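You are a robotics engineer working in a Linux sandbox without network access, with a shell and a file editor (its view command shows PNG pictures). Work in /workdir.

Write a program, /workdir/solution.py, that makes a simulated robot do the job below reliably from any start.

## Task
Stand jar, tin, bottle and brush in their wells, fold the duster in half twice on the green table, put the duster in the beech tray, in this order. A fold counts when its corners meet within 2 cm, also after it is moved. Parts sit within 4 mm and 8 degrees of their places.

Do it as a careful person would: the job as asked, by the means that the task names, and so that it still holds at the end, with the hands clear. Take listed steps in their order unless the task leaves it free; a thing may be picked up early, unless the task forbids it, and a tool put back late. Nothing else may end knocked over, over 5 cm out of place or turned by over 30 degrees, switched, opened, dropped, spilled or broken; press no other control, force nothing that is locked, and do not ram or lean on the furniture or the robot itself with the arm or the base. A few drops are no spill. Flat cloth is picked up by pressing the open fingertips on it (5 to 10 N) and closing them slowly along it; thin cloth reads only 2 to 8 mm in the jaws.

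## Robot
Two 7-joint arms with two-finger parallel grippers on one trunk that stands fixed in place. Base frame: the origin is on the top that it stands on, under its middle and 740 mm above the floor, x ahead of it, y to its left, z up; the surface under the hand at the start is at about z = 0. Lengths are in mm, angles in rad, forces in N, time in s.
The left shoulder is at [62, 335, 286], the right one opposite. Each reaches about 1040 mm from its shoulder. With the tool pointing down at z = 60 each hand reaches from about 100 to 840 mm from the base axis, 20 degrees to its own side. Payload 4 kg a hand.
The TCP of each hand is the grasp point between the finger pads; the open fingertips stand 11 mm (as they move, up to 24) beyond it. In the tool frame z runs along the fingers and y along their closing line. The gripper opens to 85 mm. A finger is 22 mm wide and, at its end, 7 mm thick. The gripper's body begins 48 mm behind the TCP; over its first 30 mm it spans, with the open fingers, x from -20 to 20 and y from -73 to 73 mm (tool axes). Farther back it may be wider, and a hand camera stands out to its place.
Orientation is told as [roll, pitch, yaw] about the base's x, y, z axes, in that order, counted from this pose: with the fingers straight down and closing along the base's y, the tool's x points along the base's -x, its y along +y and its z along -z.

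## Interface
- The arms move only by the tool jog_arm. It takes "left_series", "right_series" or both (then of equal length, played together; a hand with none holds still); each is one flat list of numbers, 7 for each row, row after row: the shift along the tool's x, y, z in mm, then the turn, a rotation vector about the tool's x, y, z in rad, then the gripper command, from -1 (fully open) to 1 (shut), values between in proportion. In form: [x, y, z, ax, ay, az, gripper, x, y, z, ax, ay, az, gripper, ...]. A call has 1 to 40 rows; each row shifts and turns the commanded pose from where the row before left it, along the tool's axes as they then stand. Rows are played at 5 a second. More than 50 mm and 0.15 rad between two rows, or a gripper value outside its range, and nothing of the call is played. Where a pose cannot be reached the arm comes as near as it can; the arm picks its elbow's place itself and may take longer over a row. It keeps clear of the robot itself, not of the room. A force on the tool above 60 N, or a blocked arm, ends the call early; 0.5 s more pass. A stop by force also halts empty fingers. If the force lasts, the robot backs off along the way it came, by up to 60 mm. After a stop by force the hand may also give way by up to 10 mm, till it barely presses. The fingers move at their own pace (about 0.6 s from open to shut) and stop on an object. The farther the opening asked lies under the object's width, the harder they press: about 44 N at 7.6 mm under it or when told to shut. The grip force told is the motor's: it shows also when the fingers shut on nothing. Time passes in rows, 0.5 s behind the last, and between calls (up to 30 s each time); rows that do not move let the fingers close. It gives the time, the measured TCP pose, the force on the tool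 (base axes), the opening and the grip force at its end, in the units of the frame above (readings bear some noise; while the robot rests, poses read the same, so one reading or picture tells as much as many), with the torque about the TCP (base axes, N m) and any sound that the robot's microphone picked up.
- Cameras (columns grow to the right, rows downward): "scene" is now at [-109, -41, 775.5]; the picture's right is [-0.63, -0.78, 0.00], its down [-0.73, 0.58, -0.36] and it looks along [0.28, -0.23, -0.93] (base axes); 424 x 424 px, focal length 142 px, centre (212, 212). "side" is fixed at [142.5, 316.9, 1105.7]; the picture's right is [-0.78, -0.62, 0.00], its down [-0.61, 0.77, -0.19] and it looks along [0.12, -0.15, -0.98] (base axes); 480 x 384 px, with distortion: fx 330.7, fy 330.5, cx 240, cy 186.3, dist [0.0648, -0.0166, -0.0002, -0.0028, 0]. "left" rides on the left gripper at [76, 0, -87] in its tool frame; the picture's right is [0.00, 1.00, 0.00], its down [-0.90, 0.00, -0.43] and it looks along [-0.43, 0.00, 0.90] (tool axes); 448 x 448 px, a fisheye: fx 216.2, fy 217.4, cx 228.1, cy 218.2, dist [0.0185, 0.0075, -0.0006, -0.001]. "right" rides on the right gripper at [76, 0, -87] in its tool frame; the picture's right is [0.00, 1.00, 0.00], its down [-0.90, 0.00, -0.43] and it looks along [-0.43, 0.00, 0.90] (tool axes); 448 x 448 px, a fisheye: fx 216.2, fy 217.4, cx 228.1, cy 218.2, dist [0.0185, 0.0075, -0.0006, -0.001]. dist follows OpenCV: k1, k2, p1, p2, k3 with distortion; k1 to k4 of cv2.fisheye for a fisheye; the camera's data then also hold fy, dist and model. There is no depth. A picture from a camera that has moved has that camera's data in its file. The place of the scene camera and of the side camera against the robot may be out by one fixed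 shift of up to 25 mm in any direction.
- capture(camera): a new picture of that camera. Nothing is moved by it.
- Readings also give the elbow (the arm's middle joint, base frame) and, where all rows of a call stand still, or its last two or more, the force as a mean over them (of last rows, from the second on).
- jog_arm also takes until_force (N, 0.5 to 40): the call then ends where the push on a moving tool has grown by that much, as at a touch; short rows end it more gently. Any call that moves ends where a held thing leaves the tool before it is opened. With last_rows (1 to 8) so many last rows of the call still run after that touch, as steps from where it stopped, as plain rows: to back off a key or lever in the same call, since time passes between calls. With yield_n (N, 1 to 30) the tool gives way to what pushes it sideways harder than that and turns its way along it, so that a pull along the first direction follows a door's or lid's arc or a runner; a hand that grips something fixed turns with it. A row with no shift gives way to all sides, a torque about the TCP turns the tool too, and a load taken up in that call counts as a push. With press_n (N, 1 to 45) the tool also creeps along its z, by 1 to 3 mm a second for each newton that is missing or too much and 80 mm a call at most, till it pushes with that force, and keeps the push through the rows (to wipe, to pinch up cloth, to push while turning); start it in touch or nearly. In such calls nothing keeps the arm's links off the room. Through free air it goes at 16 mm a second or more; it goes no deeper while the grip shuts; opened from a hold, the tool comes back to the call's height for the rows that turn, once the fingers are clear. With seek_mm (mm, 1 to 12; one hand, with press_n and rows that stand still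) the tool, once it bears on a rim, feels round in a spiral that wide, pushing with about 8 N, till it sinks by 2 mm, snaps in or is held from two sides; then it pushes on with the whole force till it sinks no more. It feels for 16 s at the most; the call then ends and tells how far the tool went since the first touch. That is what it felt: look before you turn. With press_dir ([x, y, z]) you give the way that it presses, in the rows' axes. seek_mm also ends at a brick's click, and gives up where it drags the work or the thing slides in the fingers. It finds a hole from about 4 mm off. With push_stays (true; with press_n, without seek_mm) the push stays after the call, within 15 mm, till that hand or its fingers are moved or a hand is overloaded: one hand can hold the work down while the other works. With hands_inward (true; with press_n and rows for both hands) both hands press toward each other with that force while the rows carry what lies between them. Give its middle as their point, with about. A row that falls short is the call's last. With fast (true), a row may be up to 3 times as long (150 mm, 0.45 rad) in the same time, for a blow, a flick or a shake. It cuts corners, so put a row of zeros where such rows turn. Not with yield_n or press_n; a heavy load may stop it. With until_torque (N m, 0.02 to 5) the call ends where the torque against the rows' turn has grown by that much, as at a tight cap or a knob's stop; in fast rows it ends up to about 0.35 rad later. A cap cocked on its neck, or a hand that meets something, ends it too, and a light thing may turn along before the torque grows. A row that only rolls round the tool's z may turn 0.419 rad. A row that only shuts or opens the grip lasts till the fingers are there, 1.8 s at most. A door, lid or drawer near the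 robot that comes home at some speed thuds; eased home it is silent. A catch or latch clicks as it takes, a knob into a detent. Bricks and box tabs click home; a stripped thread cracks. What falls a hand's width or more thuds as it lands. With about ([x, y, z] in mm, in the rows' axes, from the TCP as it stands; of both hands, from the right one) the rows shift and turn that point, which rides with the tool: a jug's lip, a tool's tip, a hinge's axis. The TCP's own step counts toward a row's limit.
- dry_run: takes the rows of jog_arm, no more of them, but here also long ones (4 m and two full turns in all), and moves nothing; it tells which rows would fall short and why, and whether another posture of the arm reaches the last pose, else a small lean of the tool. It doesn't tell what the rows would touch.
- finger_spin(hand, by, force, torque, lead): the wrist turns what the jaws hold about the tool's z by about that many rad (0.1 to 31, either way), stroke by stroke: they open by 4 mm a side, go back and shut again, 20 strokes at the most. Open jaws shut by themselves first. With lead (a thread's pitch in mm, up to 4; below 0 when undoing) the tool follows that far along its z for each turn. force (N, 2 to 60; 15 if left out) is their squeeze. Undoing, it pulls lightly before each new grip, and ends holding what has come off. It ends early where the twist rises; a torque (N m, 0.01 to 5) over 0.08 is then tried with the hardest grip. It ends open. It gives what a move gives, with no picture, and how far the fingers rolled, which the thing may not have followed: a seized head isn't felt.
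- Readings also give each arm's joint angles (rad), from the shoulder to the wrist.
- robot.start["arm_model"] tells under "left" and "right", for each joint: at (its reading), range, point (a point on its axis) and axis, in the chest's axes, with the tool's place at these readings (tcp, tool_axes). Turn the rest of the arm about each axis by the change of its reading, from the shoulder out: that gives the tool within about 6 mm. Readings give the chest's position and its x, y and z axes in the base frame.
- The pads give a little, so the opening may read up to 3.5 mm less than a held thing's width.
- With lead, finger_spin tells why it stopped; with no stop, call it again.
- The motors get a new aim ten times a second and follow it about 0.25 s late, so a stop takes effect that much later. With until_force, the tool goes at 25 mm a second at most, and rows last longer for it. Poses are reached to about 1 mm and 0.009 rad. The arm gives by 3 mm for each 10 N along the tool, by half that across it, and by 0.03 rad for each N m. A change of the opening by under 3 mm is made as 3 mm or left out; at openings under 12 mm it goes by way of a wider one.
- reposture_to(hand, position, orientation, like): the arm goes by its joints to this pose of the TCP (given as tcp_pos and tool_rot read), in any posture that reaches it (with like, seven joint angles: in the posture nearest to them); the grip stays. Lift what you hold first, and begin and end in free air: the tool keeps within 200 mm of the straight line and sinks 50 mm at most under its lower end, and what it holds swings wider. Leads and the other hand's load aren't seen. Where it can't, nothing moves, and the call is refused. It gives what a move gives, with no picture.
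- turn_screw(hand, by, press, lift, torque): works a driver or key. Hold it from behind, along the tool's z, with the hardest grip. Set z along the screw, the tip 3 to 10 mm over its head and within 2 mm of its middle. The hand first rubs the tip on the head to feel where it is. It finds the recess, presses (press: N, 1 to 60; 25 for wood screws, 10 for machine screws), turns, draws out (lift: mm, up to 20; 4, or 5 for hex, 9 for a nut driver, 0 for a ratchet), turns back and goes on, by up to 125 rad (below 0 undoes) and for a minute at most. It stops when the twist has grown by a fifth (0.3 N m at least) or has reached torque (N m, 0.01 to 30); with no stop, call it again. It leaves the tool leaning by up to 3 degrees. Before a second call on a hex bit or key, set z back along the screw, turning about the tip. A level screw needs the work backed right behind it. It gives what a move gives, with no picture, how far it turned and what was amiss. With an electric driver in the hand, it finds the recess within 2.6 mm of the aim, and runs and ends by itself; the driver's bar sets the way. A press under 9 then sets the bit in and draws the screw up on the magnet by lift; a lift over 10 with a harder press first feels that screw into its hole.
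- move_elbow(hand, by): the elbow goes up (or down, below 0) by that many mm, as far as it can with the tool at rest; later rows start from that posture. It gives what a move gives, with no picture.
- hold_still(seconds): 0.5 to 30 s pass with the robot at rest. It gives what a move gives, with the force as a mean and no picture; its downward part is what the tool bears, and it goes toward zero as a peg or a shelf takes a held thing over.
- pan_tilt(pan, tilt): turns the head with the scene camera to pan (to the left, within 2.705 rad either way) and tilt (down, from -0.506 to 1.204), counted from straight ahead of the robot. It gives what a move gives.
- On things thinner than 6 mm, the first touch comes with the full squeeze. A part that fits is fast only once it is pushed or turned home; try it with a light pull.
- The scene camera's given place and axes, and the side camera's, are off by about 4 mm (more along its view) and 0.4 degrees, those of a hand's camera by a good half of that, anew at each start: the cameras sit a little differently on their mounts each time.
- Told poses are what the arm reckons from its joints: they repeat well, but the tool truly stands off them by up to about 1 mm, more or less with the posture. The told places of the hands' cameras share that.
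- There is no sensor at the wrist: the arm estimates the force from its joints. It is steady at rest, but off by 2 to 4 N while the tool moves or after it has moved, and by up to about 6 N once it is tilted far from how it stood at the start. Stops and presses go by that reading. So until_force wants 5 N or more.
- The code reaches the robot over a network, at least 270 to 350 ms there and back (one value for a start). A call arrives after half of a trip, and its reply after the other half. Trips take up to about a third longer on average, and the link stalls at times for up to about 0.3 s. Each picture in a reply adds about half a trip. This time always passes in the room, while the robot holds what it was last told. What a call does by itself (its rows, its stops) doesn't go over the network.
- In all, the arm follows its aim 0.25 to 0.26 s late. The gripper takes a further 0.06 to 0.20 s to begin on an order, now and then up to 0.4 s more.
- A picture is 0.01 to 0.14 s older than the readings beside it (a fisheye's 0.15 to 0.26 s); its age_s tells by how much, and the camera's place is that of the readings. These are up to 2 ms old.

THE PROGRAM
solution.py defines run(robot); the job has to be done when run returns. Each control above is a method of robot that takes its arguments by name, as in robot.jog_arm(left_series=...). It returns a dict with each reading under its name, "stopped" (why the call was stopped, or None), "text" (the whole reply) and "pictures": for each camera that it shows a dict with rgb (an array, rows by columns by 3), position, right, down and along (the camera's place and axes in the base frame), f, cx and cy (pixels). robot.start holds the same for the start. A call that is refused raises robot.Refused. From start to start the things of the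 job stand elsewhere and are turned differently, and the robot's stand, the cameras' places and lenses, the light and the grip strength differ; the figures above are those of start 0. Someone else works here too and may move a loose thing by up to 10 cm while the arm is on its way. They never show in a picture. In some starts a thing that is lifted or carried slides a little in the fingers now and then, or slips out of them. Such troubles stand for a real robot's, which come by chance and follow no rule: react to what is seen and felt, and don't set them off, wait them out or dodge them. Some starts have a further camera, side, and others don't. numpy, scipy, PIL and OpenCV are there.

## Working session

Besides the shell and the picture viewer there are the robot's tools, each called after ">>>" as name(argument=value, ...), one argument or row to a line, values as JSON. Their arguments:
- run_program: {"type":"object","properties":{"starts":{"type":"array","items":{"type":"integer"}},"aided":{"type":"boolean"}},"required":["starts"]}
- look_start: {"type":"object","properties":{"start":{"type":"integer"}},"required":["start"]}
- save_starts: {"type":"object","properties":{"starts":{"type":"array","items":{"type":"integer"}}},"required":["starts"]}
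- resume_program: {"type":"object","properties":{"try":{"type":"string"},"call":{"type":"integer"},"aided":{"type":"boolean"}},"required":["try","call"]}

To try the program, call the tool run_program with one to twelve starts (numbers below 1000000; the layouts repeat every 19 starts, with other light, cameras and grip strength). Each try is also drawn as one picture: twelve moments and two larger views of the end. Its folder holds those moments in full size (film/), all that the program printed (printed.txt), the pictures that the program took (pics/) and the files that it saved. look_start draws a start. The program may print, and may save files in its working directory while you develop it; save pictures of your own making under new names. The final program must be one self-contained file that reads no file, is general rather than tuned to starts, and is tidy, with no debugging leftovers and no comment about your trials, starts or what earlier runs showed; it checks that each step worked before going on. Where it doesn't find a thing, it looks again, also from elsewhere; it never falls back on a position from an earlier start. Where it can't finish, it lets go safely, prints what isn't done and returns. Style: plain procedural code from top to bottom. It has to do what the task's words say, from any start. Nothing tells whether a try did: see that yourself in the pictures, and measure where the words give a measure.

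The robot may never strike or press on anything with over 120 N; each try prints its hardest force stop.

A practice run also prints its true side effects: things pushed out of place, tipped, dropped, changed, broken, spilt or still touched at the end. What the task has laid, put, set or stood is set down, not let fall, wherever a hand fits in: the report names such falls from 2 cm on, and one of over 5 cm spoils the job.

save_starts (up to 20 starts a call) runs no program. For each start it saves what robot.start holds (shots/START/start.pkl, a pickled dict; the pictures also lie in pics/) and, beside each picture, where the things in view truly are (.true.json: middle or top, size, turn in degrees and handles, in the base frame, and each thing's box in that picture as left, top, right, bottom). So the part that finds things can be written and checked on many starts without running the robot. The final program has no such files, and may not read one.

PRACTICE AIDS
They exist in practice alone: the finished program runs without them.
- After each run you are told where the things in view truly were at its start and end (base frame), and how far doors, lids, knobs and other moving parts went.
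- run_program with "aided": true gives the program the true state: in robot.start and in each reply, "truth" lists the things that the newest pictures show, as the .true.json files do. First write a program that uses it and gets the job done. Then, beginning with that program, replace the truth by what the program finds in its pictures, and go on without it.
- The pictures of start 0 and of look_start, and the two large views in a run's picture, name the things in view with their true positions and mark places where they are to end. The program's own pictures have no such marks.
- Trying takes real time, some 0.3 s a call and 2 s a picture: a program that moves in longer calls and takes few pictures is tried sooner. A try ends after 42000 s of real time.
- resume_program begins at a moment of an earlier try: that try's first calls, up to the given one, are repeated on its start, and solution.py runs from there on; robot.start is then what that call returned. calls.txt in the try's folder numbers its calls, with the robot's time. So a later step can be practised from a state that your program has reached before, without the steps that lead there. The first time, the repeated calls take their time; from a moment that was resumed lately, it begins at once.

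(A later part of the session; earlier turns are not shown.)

```bash
cd /workdir && cat src/g_duster_sight.py src/h_duster_moves.py
```

```text
# ---------------------------------------------------------------- seeing the duster

# The duster is a square with a white stripe along each edge; near each corner two stripes cross.
DUSTER, HEM = 312.0, 24.0
CROSSES_APART = DUSTER - 2 * HEM
STRIPE_ANGLES = np.radians(np.arange(0, 180, 5))
# The gap that is taken to lie between the corners when one of them is turned over.
UNSURE_GAP = 25.0


def slid(image, offset):
    """The image of a 2 mm grid, read at this offset from each of its points."""
    matrix = np.float32([[1, 0, offset[1] / 2], [0, 1, offset[0] / 2]])
    return cv2.warpAffine(image, matrix, image.shape[::-1], flags=cv2.INTER_LINEAR | cv2.WARP_INVERSE_MAP)


def read_at(sight, image, points):
    """The values of one of the sight's images at these points."""
    return sample(image, (np.asarray(points) - sight["points"][0, 0])[..., 1::-1] / 2)


def stripes_of(rgb, blue):
    """For each direction, how surely each point lies on a white stripe with blue cloth beside it."""
    red = np.log(rgb[..., 0] + 6)
    warmth = red - np.log(rgb[..., 2] + 6)
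    maps = []
    for way in heading(STRIPE_ANGLES):
        lines = [sum(slid(image, way * s) for s in (-4, 0, 4)) / 3 for image in (red, warmth, blue)]
        reds, warmths, blues = ([slid(line, across(way) * s) for s in (-10, 10)] for line in lines)
        maps.append(np.clip((lines[0] - np.maximum(*reds)) / 0.3, 0, 1) * np.maximum(*blues)
                    * np.clip((lines[1] - np.minimum(*warmths) - 0.1) / 0.2, 0, 1) * above(-lines[1], -0.25, 0.05))
    return np.array(maps, np.float32)


def follow_stripe(sight, ridges, point, angle):
    """Points along the stripe from this point on, in this direction, 4 mm apart."""
    turns, asides = (a.ravel() for a in np.meshgrid(np.radians([0, -5, 5, -10, 10, -15, 15]), [0, -1, 1]))
    points, last_seen = [point], 0
    while len(points) - last_seen < 6 and len(points) < 85:
        ways = heading(angle + turns)
        steps = points[-1] + 4 * ways + across(ways) * asides[:, None]
        row, column = np.clip((steps - sight["points"][0, 0])[:, :2].T / 2, 0, len(sight["points"]) - 1)
        layer = np.round((angle + turns) / STRIPE_ANGLES[1]) % len(STRIPE_ANGLES)
        scores = ndimage.map_coordinates(ridges, [layer, row, column], order=1)
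        best = np.argmax(scores - 0.25 * np.abs(turns) - 0.01 * np.abs(asides)) if scores.max() > 0.33 else 0
        points.append(steps[best])
        angle += turns[best] / 2
        if scores[best] > 0.33:
            last_seen = len(points) - 1
    return points[:last_seen + 1]


def straight_part(trace):
    """The longest part of a trace that keeps to one direction."""
    ways = unit(trace[4:] - trace[:-4])
    for count in range(min(len(ways), int(DUSTER / 4) - 2), 0, -1):
        for first in range(len(ways) - count + 1):
            part = trace[first:first + count + 4]
            if (ways[first:first + count] @ unit(part[-1] - part[0])).min() > 0.85:
                return part
    return trace


def traces_of(sight):
    """The visible pieces of stripe, longest first, each as a row of points 4 mm apart."""
    ridges = np.array([cv2.GaussianBlur(layer, (0, 0), 1.3) for layer in sight["stripes"]])
    strength = ridges.max(0) * ndimage.binary_dilation(sight["mask"], iterations=3)
    unused, traces = np.ones_like(strength), []
    for _ in range(30):
        index = np.unravel_index(np.argmax(strength * unused), strength.shape)
        if strength[index] * unused[index] < 0.55:
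            break
        angle = np.angle(np.sum(ridges[(slice(None), *index)] ** 2 * np.exp(2j * STRIPE_ANGLES))) / 2
        point = at_height(sight["points"][index])
        trace = follow_stripe(sight, ridges, point, angle + np.pi)[::-1] + follow_stripe(sight, ridges, point, angle)[1:]
        trace = straight_part(np.array(trace))
        if len(trace) > 10 and read_at(sight, unused, trace).mean() > 0.4 and read_at(sight, strength, trace).mean() > 0.55:
            traces.append(trace)
        for near in (point, *trace):
            cv2.circle(unused, tuple(int(v) for v in np.round((near - sight["points"][0, 0])[1::-1] / 2)), 4, 0, -1)
    return sorted(traces, key=len, reverse=True)


def crosses_of(sight):
    """The corners that lie open, best first: (score, the cross's place, the two directions of its long arms)."""
    stripes, count = sight["stripes"], len(STRIPE_ANGLES)
    arms = []
    for index, way in enumerate(heading(np.r_[STRIPE_ANGLES, STRIPE_ANGLES + np.pi])):
        exact = stripes[index % count]
        loose = ndimage.maximum_filter(np.max([stripes[(index + turn_by) % count] for turn_by in (-2, 0, 2)], 0), 3)
        long_arm = (slid(loose, way * 30) + slid(loose, way * 44)) / 2
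        arms.append((slid(exact, way * -14) + 0.02) * (slid(exact, way * 14) + 0.02) * (0.15 + 0.85 * long_arm)
                    * (1 - 0.8 * slid(exact, way * -36)))
    scores = np.array([(arms[index] * arms[(index + count // 2) % (2 * count)]) ** 0.25 for index in range(2 * count)])
    best, turns = scores.max(0) * sight["mask"], scores.argmax(0)
    crosses = []
    while best.max() > 0.5 and len(crosses) < 5:
        index = np.unravel_index(np.argmax(best), best.shape)
        distance = norm(sight["points"] - sight["points"][index])
        weights = np.maximum(best - 0.6 * best[index], 0) * (distance < 7)
        way = heading(turns[index] * np.pi / count)
        crosses.append((float(best[index]), at_height(np.tensordot(weights, sight["points"], 2) / weights.sum()),
                        np.array([way, across(way)])))
        best = best * (distance > 18)
    return crosses


def read_duster(view, middle, z=3.0):
    """What a view shows of the duster: its outline, its stripes and its open corners. None if it is not there."""
    points = grid(middle, 320, 2, z)
    pixels = project(view, points)
    seen = sample(view["free"], pixels) > 0.9
    blue = (sample(view["blue"], pixels) * (seen & (box_distance(points, scene["table"]) < 80))).astype(np.float32)
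    sight = {"points": points, "view": view, "stripes": stripes_of(sample(view["rgb"], pixels), blue)}
    disc = cv2.getStructuringElement(cv2.MORPH_ELLIPSE, (9, 9))
    mask = cv2.morphologyEx(cv2.medianBlur((blue > 0.5).astype(np.uint8), 3), cv2.MORPH_CLOSE, disc)
    sight["mask"] = mask = ndimage.binary_fill_holes(largest_part(mask))
    sight["area"] = 4.0 * mask.sum() / DUSTER ** 2
    if sight["area"] < 0.05:
        return None
    sight["whole"] = seen[ndimage.binary_dilation(mask, iterations=3)].all() and not (mask[[0, -1]].any() or mask[:, [0, -1]].any())
    sight["outline"] = at_height(points[mask & ~ndimage.binary_erosion(mask)])
    centre, size, degrees = cv2.minAreaRect(sight["outline"][:, :2].astype(np.float32))
    sight["box"] = at_height(centre), math.radians(degrees), *size
    sight["crosses"], sight["traces"] = crosses_of(sight), traces_of(sight)
    return sight


def look_at_duster(distance, thickness):
    """Look straight down on all of the duster."""
    sight = None
    for attempt in range(4):
        middle = scene["solids"]["duster"][0][0]
        view = look_at(middle, distance + 40 * attempt)
        sight = read_duster(view, middle, thickness + ground(middle))
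        if sight is None:
            find_duster(sweep_table(), scene["table"][0], 750)
            continue
        scene["solids"]["duster"] = sight["box"], 60.0
        if sight["whole"] and norm(sight["box"][0] - middle) < distance / 4:
            break
    if sight is None:
        raise Trouble("the duster cannot be made out")
    report(sight)  # DEBUG
    return sight


def extent(sight, start, way, breadth=30.0):
    """How far the duster reaches from a point along a direction."""
    lines = start + across(way) * np.linspace(-breadth / 2, breadth / 2, 7)[:, None, None] + way * np.arange(0.5, 330)[:, None]
    return read_at(sight, sight["mask"].astype(np.float32), lines).sum(-1).mean()


def stripe_at(sight, point, way, reach=20.0):
    """How far along `way` from the point a stripe runs across; NaN if none does."""
    steps = np.arange(-reach, reach + 0.5)
    layers = (round(angle_of(across(way)) / STRIPE_ANGLES[1]) + np.arange(-3, 4)) % len(STRIPE_ANGLES)
    lines = point + across(way) * np.linspace(-10, 10, 5)[:, None, None] + way * steps[:, None]
    values = read_at(sight, sight["stripes"][layers].max(0), lines).mean(0)
    weights = np.maximum(values - 0.5 * values.max(), 0) * (np.abs(steps - steps[np.argmax(values)]) < 8)
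    return weights @ steps / weights.sum() if values.max() > 0.35 else np.nan


def sharp_corners(sight):
    """The crosses of the corners whose tips lie flat. A tip that is curled over would stay so, hidden, in the folds."""
    mask = ndimage.gaussian_filter(sight["mask"].astype(np.float32), 0.5)
    places = []
    for _, place, ways in sight["crosses"]:
        outward = -unit(ways.sum(0))
        lines = place + outward * np.arange(0.5, 50)[:, None] + across(outward) * np.linspace(-14, 14, 15)[:, None, None]
        reach, overhangs = read_at(sight, mask, lines).sum(-1).max(), box_distance(place + outward * 30, scene["table"]) > 0
        print("tip", overhangs, place.round(), reach.round(1))  # DEBUG
        if reach < 42 and (reach > 24.5 or overhangs):
            places.append(place)
    return places


def middle_lines(sight, crosses):
    """The middle lines that can be told from a straight edge of the spread duster between two of these crosses.

    Each is: how far it is in doubt, its points on the two side stripes, and the way from the straight edge to it.
    """
    lines = []
    for a, b in itertools.combinations(crosses, 2):
        if abs(norm(b - a) - CROSSES_APART) > 9:
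            continue
        middle, along = (a + b) / 2, unit(b - a)
        inward = across(along) * np.sign(across(along) @ (sight["box"][0] - middle))
        places = middle + along * np.array([-70, 0, 70])[:, None] + inward * np.array([0, CROSSES_APART])[:, None, None]
        near, far = (np.array([stripe_at(sight, place, inward, 30) for place in row]) for row in places)
        far[box_distance(places[1], scene["table"]) > -8] = 0
        points = np.array([a, b]) + inward * (CROSSES_APART / 2 + np.mean(near) / 2 + np.minimum(far[[0, 2], None], 0) / 4)
        if np.isnan(points).any():
            continue
        sides = np.array([stripe_at(sight, point, way) for point, way in zip(points, (-along, along))])
        points = points + np.array([-along, along]) * np.nan_to_num(sides)[:, None]
        hems = np.array([extent(sight, point, way) for point, way in zip(points, (-along, along))])
        doubts = [np.abs(near).max(), np.abs(far).max() / 2, abs(norm(b - a) - CROSSES_APART), abs(sides.sum()) / 2,
                  np.abs(hems - HEM).max() / 2]
        print("line", near.round(1), far.round(1), round(norm(b - a)), sides.round(1), hems.round(1))  # DEBUG
        if not np.isnan(doubts).any():
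            lines.append((max(doubts), points, inward))
    return lines


def half_of(sight):
    """Measure the duster after one fold. None if it does not look like that."""
    middle, angle, length, width = sight["box"]
    if not (0.43 < sight["area"] < 0.6 and 295 < max(length, width) < 345 and 140 < min(length, width) < 195):
        return None
    for inward in heading(angle + np.array([0, np.pi]) + np.pi / 2 * (length > width)):
        points = middle - inward * 54 + across(inward) * np.array([-90, 90])[:, None]
        points = points + inward * np.array([[stripe_at(sight, point, inward, 25)] for point in points])
        if not np.isnan(points).any():
            break
    else:
        return None
    base, along = points.mean(0), unit(points[1] - points[0])
    inward = -across(along)
    depths, hems = (np.array([extent(sight, base + along * s, way) for s in (-105, 0, 105)]) for way in (inward, -inward))
    ends = np.array([[extent(sight, base + inward * s, way) for way in (-along, along)] for s in (25, 100)])
    sides = np.array([[stripe_at(sight, base + inward * s + way * CROSSES_APART / 2, way) for way in (-along, along)] for s in (25, 100)])
    shifts = (ends[:, 1] - ends[:, 0]) / 2
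    half = dict(inward=inward, hem=base + along * shifts[0] - inward * (hems[1] - 1.5),
                fold=base + along * shifts[1] + inward * depths[1], depths=depths, hems=hems, ends=ends, sides=sides)
    half["error"] = max(2 * np.abs(depths - (CROSSES_APART / 2 - 1)).max(), np.abs(ends.sum(1) - DUSTER).max())
    print("half", depths.round(1), hems.round(1), ends.round(1).tolist(), sides.round(1).tolist())  # DEBUG
    return half


def is_quarter(sight):
    """Whether the duster has the outline that it should have after two folds."""
    return 0.19 < sight["area"] < 0.35 and 135 < min(sight["box"][2:]) and max(sight["box"][2:]) < 200


def open_corner(sight):
    """The top layer's cross after two folds, and the directions of its two long arms. None if that corner is turned over."""
    for _, cross, arms in sight["crosses"]:
        if norm(cross + 54 * arms.sum(0) - sight["box"][0]) < 28:
            asides = np.nan_to_num([stripe_at(sight, cross + 90 * way, side) for way, side in (arms, arms[::-1])])
            return cross, unit(90 * arms + asides[:, None] * arms[::-1])
    return None


def cloth_round(view, middle):
    """The points round this one, and level with it, at which a view shows the duster."""
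    points = grid(middle, 70, 1.0, middle[2])
    blue = ndimage.binary_opening(cv2.GaussianBlur(sample(view["blue"], project(view, points)), (0, 0), 1) > 0.5)
    labels = ndimage.label(blue)[0]
    return points[blue & (np.bincount(labels.ravel())[labels] > 40)]


def corner_gap(sight):
    """Look closely at the open corner of the twice folded duster, and estimate how far apart its four tips lie.

    A lower layer that is too long shows beyond the top one. One that is too short is hidden, but then the top layer is
    too long from its cross to the fold. A tip that stands up seems to reach farther when it is seen at a slant.
    """
    corner = open_corner(sight)
    if corner is None:
        return UNSURE_GAP
    cross, arms = corner
    scene["solids"]["duster"] = sight["box"], 15.0
    outward, level = -unit(arms.sum(0)), ground(cross) + 6.0
    short = [max(2 * extent(sight, cross, way, 20.0) - CROSSES_APART, 0) for way in arms]
    view = look_at(at_height(cross + outward * 14, level), 135)
    close = read_duster(view, cross, level)
    places = [place for _, place, ways in (close["crosses"] if close else []) if norm(place - cross) < 15 and ways.sum(0) @ outward < -1]
    if not places:
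        return UNSURE_GAP
    cross = at_height(places[0], level)
    cloth = cloth_round(view, cross) - cross
    reaches = cloth @ -arms.T
    long = reaches[reaches.min(1) > -12].max(0, initial=0) - HEM
    diagonal = (cloth @ outward).max(initial=0)
    blunt = max(long.sum() + 2 * HEM - math.sqrt(2) * diagonal, 0)
    view = look_at(cross + outward * HEM, 160, slant=0.75, side=angle_of(-outward))
< truncated lines 280-355 >
...-620) + tight(SIDE[hand] * angle_of(offset), -1.55, -1.2)


def lying_cost(points, stays=True):
    """How bad it is for cloth to lie at these points or, where it does not stay, to be dragged over them."""
    tall = np.min([box_distance(points, scene["solids"][name][0]) for name in ("holder", "tray")], 0)
    uneven = (0.5 * tight(-box_distance(points, scene["table"]), -15, 35)
              + 0.6 * np.minimum(tight(box_distance(points, scene["solids"]["board"][0]), -10, 20), 1.5))
    costs = tight(tall, 0, 35) + tight(feet_gap(points), -5, 30) + np.where(stays, uneven, np.minimum(uneven / 3, 0.4))
    return costs.max(-1) + costs.mean(-1)


def lanes(hang, drag, width, hands):
    """Free lanes in reach of the hands: the middles of their front ends, their directions and their costs."""
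    ends = grid(scene["table"][0], 750, 20).reshape(-1, 3)
    ends = ends[(ends[:, 0] > 0) & (lying_cost(ends[:, None]) < 2.5) & (np.max([reach_cost(hand, ends) for hand in hands], 0) < 1.5)]
    backs = np.r_[np.linspace(-HEM, hang + 10, 7), hang + drag * np.array([0.4, 0.7, 1.0])]
    back, aside = (a.ravel()[:, None] for a in np.meshgrid(backs, np.linspace(-width / 2, width / 2, 7)))
    ways = heading(scene["table"][1] + np.arange(36) * np.pi / 18)
    costs = np.array([lying_cost(ends[:, None] - way * back + across(way) * aside, back[:, 0] < hang + 11) for way in ways])
    return np.broadcast_to(ends, costs.shape + (3,)), np.broadcast_to(ways[:, None], costs.shape + (3,)), costs


def best_lanes(ends, ways, costs, each=5):
    """Keep a few cheap lanes of each direction that lie apart from each other."""
    rows, costs, kept = np.arange(len(costs)), costs.copy(), []
    for _ in range(each):
        columns = np.argmin(costs, 1)
        kept.append((ends[rows, columns], ways[rows, columns], costs[rows, columns]))
        costs[norm(ends - ends[rows, columns, None]) < 35] = np.inf
    ends, ways, costs = (np.concatenate(part) for part in zip(*kept))
    good = costs < costs.min() + 3
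    return ends[good], ways[good], costs[good]


def laying_tips(ends, ways, hang, drag):
    """The stations of the fingertips on the lanes."""
    back = hang * LAY_CURVE[:, :1] + drag * LAY_CURVE[:, 1:2]
    return at_height(ends[..., None, :] - ways[..., None, :] * back, np.maximum(hang * LAY_CURVE[:, 2], 11.0))


def holds(hand):
    return arm[hand, "opening"] < 1 and opening_of(hand) > 0.5


def step_aside(poses):
    """One hand is to wait aside while the other swings between its pose and its park. Gives that hand and where it waits."""
    ring = heading(np.arange(12) * np.pi / 6)
    shifts = np.concatenate([np.zeros((1, 3))] + [ring * far + UP * rise for far in (50, 100, 160) for rise in (0, 120)])
    options = []
    for hand in HANDS:
        other = OTHER[hand]
        sweep = from_polar(other, np.linspace(to_polar(other, poses[other]), to_polar(other, scene["park"][other]), 12))
        steps = shifted(poses[hand], shifts[:, None] * np.array([0.25, 0.6, 1.0])[:, None])
        steps = steps[0], np.broadcast_to(steps[1], steps[0].shape + (3,))
        costs = (pair_cost({hand: steps, other: poses[other]}).max(-1) + norm(shifts) / 400
                 + tight(arm_gap(hand, (steps[0][:, -1:], steps[1][:, -1:]), sweep).min(-1), 20, 110))
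        options.append((costs.min(), hand, shifted(poses[hand], shifts[np.argmin(costs)])))
    return min(options, key=lambda option: option[0])[1:]


def approach(poses, opening):
    """Bring one hand, or both, to these poses over the cloth."""
    if len(poses) == 1:
        (hand, pose), = poses.items()
        go(hand, pose, opening=opening)
        return
    hand, wait = step_aside(poses)
    for each, pose in ((hand, wait), (OTHER[hand], poses[OTHER[hand]])):
        (go if each == hand else travel)(each, pose, opening=opening)
        raise_elbow(each, 40)
    if not move(hand, poses[hand]):
        arm[hand, "missed"] += [poses[hand], shifted(poses[hand], -UP * 90)]
        raise Trouble("the hands cannot come so close to each other")


def part_hands():
    """Take two hands that have worked together out of each other's way."""
    hand, wait = step_aside({hand: pose_of(hand) for hand in HANDS})
    move(hand, wait)
    park(OTHER[hand])


def gather(poses, width, depth):
    """Press the open fingertips on the cloth at these poses, shut them slowly and lift a little."""
    jog({hand: [over(pose, 30, width)] for hand, pose in poses.items()})
    levels = dict.fromkeys(poses, -depth)
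    if not jog({hand: [over(pose, -depth, width)] for hand, pose in poses.items()}, pressing=True, until_force=14 + 2 * depth):
        for hand, pose in poses.items():
            if not move(hand, over(pose, -depth, width), until_force=6) and not arm["readings"]["stopped"]:
                arm[hand, "missed"].append(pose)
                raise Trouble(f"the {hand} hand cannot reach the duster there")
            levels[hand] = max(pose_of(hand)[0][2] - over(pose, 0, width)[0][2] - 2, -depth)
    print("pressed", levels, [arm["readings"][hand + "_contact_force"][2] for hand in poses])  # DEBUG
    openings = [*np.arange(width, 0, -7.5), 0.0, 0.0, 0.0]
    jog({hand: [over(pose, levels[hand] + 0.6 * (1 - opening / width), opening) for opening in openings] for hand, pose in poses.items()},
        dict.fromkeys(poses, openings), pressing=True)
    arm["shut"] = [opening_of(hand) for hand in poses]  # DEBUG
    jog({hand: [over(pose, levels[hand] + height, 0.0) for height in (4, 8, 25)] for hand, pose in poses.items()})
    print("lifted", [opening_of(hand) for hand in poses])  # DEBUG
    arm["lifted"] = [opening_of(hand) for hand in poses]  # DEBUG


def pinch(poses, width=PINCH_OPENING, depth=1.0, tries=3):
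    """Bring one hand or both to the cloth and pick it up at these poses. A hand that misses it tries again, farther in."""
    approach({hand: over(pose, 90, width) for hand, pose in poses.items()}, width)
    gather(poses, width, depth)
    for hand, pose in poses.items():
        inward = unit(at_height(scene["solids"]["duster"][0][0] - pose[0]))
        for more in range(1, tries):
            if not holds(hand):
                print("again", hand, more)  # DEBUG
                arm[hand, "opening"] = width + 12
                gather({hand: shifted(pose, inward * 7 * more)}, width + 12, depth + more)
        if not holds(hand):
            raise Trouble(f"the {hand} hand has not caught the duster")


def check_layers(hand, least, most):
    """The hand's opening tells whether it holds the layers that it should."""
    if not least < opening_of(hand) < most:
        raise Trouble("the layers of the duster do not come up alike")


def carry(paths, step):
    """Take the cloth through the hands' poses. If one of two hands loses it, the other goes on."""
    for _ in range(3):
        jog({hand: list(zip(*path)) for hand, path in paths.items()}, step=step)
        if not any(holds(hand) for hand in paths):
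            raise Trouble("the duster has slipped out of the fingers")
        misses = np.max([norm(path[0] - pose_of(hand)[0]) for hand, path in paths.items()], 0)
        if misses[-1] < 12:
            return
        print("carry", arm["readings"]["stopped"], misses.round())  # DEBUG
        ahead = min(np.argmin(misses) + 1, len(misses) - 1)
        if not arm["readings"]["stopped"]:
            for hand, path in paths.items():
                arm[hand, "missed"] += [(path[0][ahead], path[1][ahead])] * (f"{hand} hand out of reach" in arm["readings"]["text"])
        paths = {hand: (path[0][ahead:], path[1][ahead:]) for hand, path in paths.items()}


def let_go(hands, opening=30.0, ahead=np.zeros(3)):
    """Set the cloth down, open the fingers and draw them out of it, upward and a little ahead."""
    for _ in hands:
        heights = {hand: tips_of(pose_of(hand))[2] - ground(tips_of(pose_of(hand))) for hand in hands}
        if max(heights.values()) > 20:
            jog({hand: [shifted(pose_of(hand), UP * min(14 - heights[hand], 0))] for hand in hands}, until_force=8)
    for hand in hands:
        arm[hand, "opening"] = opening
    jog({hand: [shifted(pose_of(hand), UP * rise + ahead * min(rise, 40)) for rise in (0, 0, 0, 8, 28, 60, 110)] for hand in hands})
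    if len(hands) == 2:
        part_hands()


def expect_duster(middle):
    scene["solids"]["duster"] = (at_height(middle), 0.0, 250.0, 250.0), 60.0


def carry_alone(hand, body, path, height, step):
    """Peel the pinched cloth off the table toward its body, swing it over to a lane and lay it along the path."""
    shares = np.array([0.0, 0.2, 0.5, 0.8, 1.0])
    start = tips_of(pose_of(hand))
    carry({hand: holding(hand, at_height(start + (body - start) * shares[:, None], np.linspace(start[2], height, 5)),
                         facing_of(pose_of(hand)[1]))}, step)
    above_lane = holding(hand, at_height(tips_of(path)[0], height), facing_of(path[1][0]))
    travel(hand, above_lane, lowest=min(above_lane[0][2], pose_of(hand)[0][2]), step=step + 10)
    carry({hand: path}, step)


def pair_takes(points, inwards, style):
    """The ways to pinch at two points, from which the directions `inwards` lead toward each other.

    Each is: its cost, the index of the left hand's point, the hands' spins against those directions,
    how far the wrists lean apart, and the poses.
    """
    takes = []
    close = norm(points[0] - points[1]).min() < 230
    for first, apart in itertools.product((0, 1), (0.0, 0.2) if close else (0.0,)):
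        leans = -max(apart, style["tilt"]) * inwards[0], -apart * inwards[1]
        choices = [[(spin, pinching(hand, points[index], angle_of(inwards[index]) + spin, leans[index])) for spin in (0, np.pi)]
                   for hand, index in zip(HANDS, (first, 1 - first))]
        for left, right in itertools.product(*choices):
            poses = {"left": left[1], "right": right[1]}
            tilt = -np.sum(lean_of(poses[HANDS[first]][1]) * inwards[0], -1)
            cost = (pair_cost(poses) + sum(footing_cost(pose, style["opening"]) for pose in poses.values()) + apart
                    + 50 * style["tilt"] * np.maximum(style["tilt"] - 0.1 - tilt, 0) ** 2)
            takes.append((cost, first, (left[0], right[0]), max(apart, 0.4 * style["tilt"]), poses))
    return takes


def line_cost(middles, ways, style):
    """How hard it is to pinch in this style at both ends of these lines."""
    points = middles - ways * style["span"] / 2, middles + ways * style["span"] / 2
    return np.min([take[0] for take in pair_takes(points, (ways, -ways), style)], 0)


def pair_lanes(style):
    """Good lanes for both hands to lay the cloth on in this style."""
    ends, ways, costs = lanes(style["hang"], style["drag"], style["width"], HANDS)
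    for back in (0, style["hang"] + style["drag"]):
        sides = [ends - ways * back + across(ways) * sign * style["span"] / 2 for sign in (1, -1)]
        costs = costs + np.minimum(*(reach_cost("left", a) + reach_cost("right", b) for a, b in (sides, sides[::-1]))) / 2
    return best_lanes(ends, ways, costs + norm(ends - scene["solids"]["duster"][0][0]) / 3000)


def plan_pair(points, inwards, body, style, ends, ways, costs):
    """Plan to lift the cloth at two points, stretch it and lay it on one of the lanes.

    The cloth on the side `body` of the points is to trail behind them.
    """
    span, hang = style["span"], style["hang"]
    best = {"cost": np.inf}
    lay = laying_tips(ends, ways, hang, style["drag"])
    shares = np.linspace(0, 1, 6)[:-1, None]
    lead = ways[:, None] * np.r_[style["leads"][0] * shares, np.linspace(*style["leads"], len(LAY_CURVE))[:, None]]
    top = at_height(np.mean(points, 0) + unit(body) * style["draw"], lay[0, 0, 2])
    arch = UP * 90 * (norm(lay[:, :1] - top) > 200)[..., None] * (shares > 0)
    middles = np.concatenate([top + (lay[:, :1] - top) * shares + arch, lay], 1)
    for take_cost, first, spins, apart, poses in sorted(pair_takes(points, inwards, style), key=lambda take: take[0])[:4]:
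        if take_cost > 4 or take_cost + costs.min() > best["cost"]:
            break
        line = unit(points[first] - points[1 - first])
        swings = wrap(angle_of(across(ways) * np.sign(across(line) @ body)) - angle_of(line))
        lines = heading(angle_of(line) + swings[:, None] * np.r_[shares[:, 0], np.ones(len(LAY_CURVE))])
        paths = {hand: holding(hand, middles + lines * SIDE[hand] * span / 2, angle_of(-lines * SIDE[hand]) + spin,
                               lines * SIDE[hand] * (apart + 0.1 * (span < 170)) + lead) for hand, spin in zip(HANDS, spins)}
        hem = (middles - UP * hang)[:, :5, None] + lines[:, :5, None] * np.linspace(-0.5, 0.5, 7)[:, None] * style["width"]
        total = (take_cost + costs + 1.5 * pair_cost(paths).max(-1) + 0.1 * np.abs(swings)
                 + sum(np.sum((lean_of(path[1][:, -1]) - lead[:, -1]) * ways, -1) ** 2 for path in paths.values())
                 + np.max(tight(things_gap(hem, ("duster", "board", "tray")), 0, 25) + tight(feet_gap(hem).min(-1), -10, 30), -1))
        index = np.argmin(total)
        if total[index] < best["cost"]:
            best = dict(style, cost=total[index], take=poses, first=HANDS[first], middle=ends[index] - ways[index] * hang / 2, way=ways[index],
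                        lines=lines[index], paths={hand: (path[0][index], path[1][index]) for hand, path in paths.items()})
    return best


def span_of(poses):
    return norm(tips_of(poses["left"]) - tips_of(poses["right"]))


def lift_and_lay(plan):
    """Pinch with both hands, lift the cloth until it hangs, stretch it until it is taut, and lay it on its lane."""
    def stations(first, last, span):
        slack = plan["lines"][first:last] * (plan["span"] - span) / 2
        return {hand: (path[0][first:last] - SIDE[hand] * slack, path[1][first:last]) for hand, path in plan["paths"].items()}

    print("pair", round(plan["cost"], 2), round(plan["span"]), [tips_of(plan["take"][hand]).round().tolist() for hand in HANDS], "->",  # DEBUG
          [tips_of(plan["paths"][hand])[-1].round().tolist() for hand in HANDS], plan["way"].round(2))  # DEBUG
    arm["plan"] = plan  # DEBUG
    pinch(plan["take"], plan["opening"], plan["depth"], plan["tries"])
    check_layers(plan["first"], *plan["thickness"])
    span = min(span_of(plan["take"]), plan["span"])
    carry(stations(0, 1, span), plan["step"])
    if span < plan["span"] - 5:
        jog({hand: list(zip(*path)) for hand, path in stations(0, 1, plan["span"]).items()}, until_force=5)
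        span = span_of({hand: pose_of(hand) for hand in HANDS}) - 6 * bool(arm["readings"]["stopped"])
        print("taut", round(span), arm["readings"]["stopped"], [(arm["readings"][hand + "_contact_force"], opening_of(hand)) for hand in HANDS])  # DEBUG
    carry(stations(1, 6, span), plan["step"])
    carry(stations(6, None, span), 22)
    expect_duster(plan["middle"])
    let_go(HANDS, plan["release"], plan["way"] * max(plan["leads"][1], 0))
```

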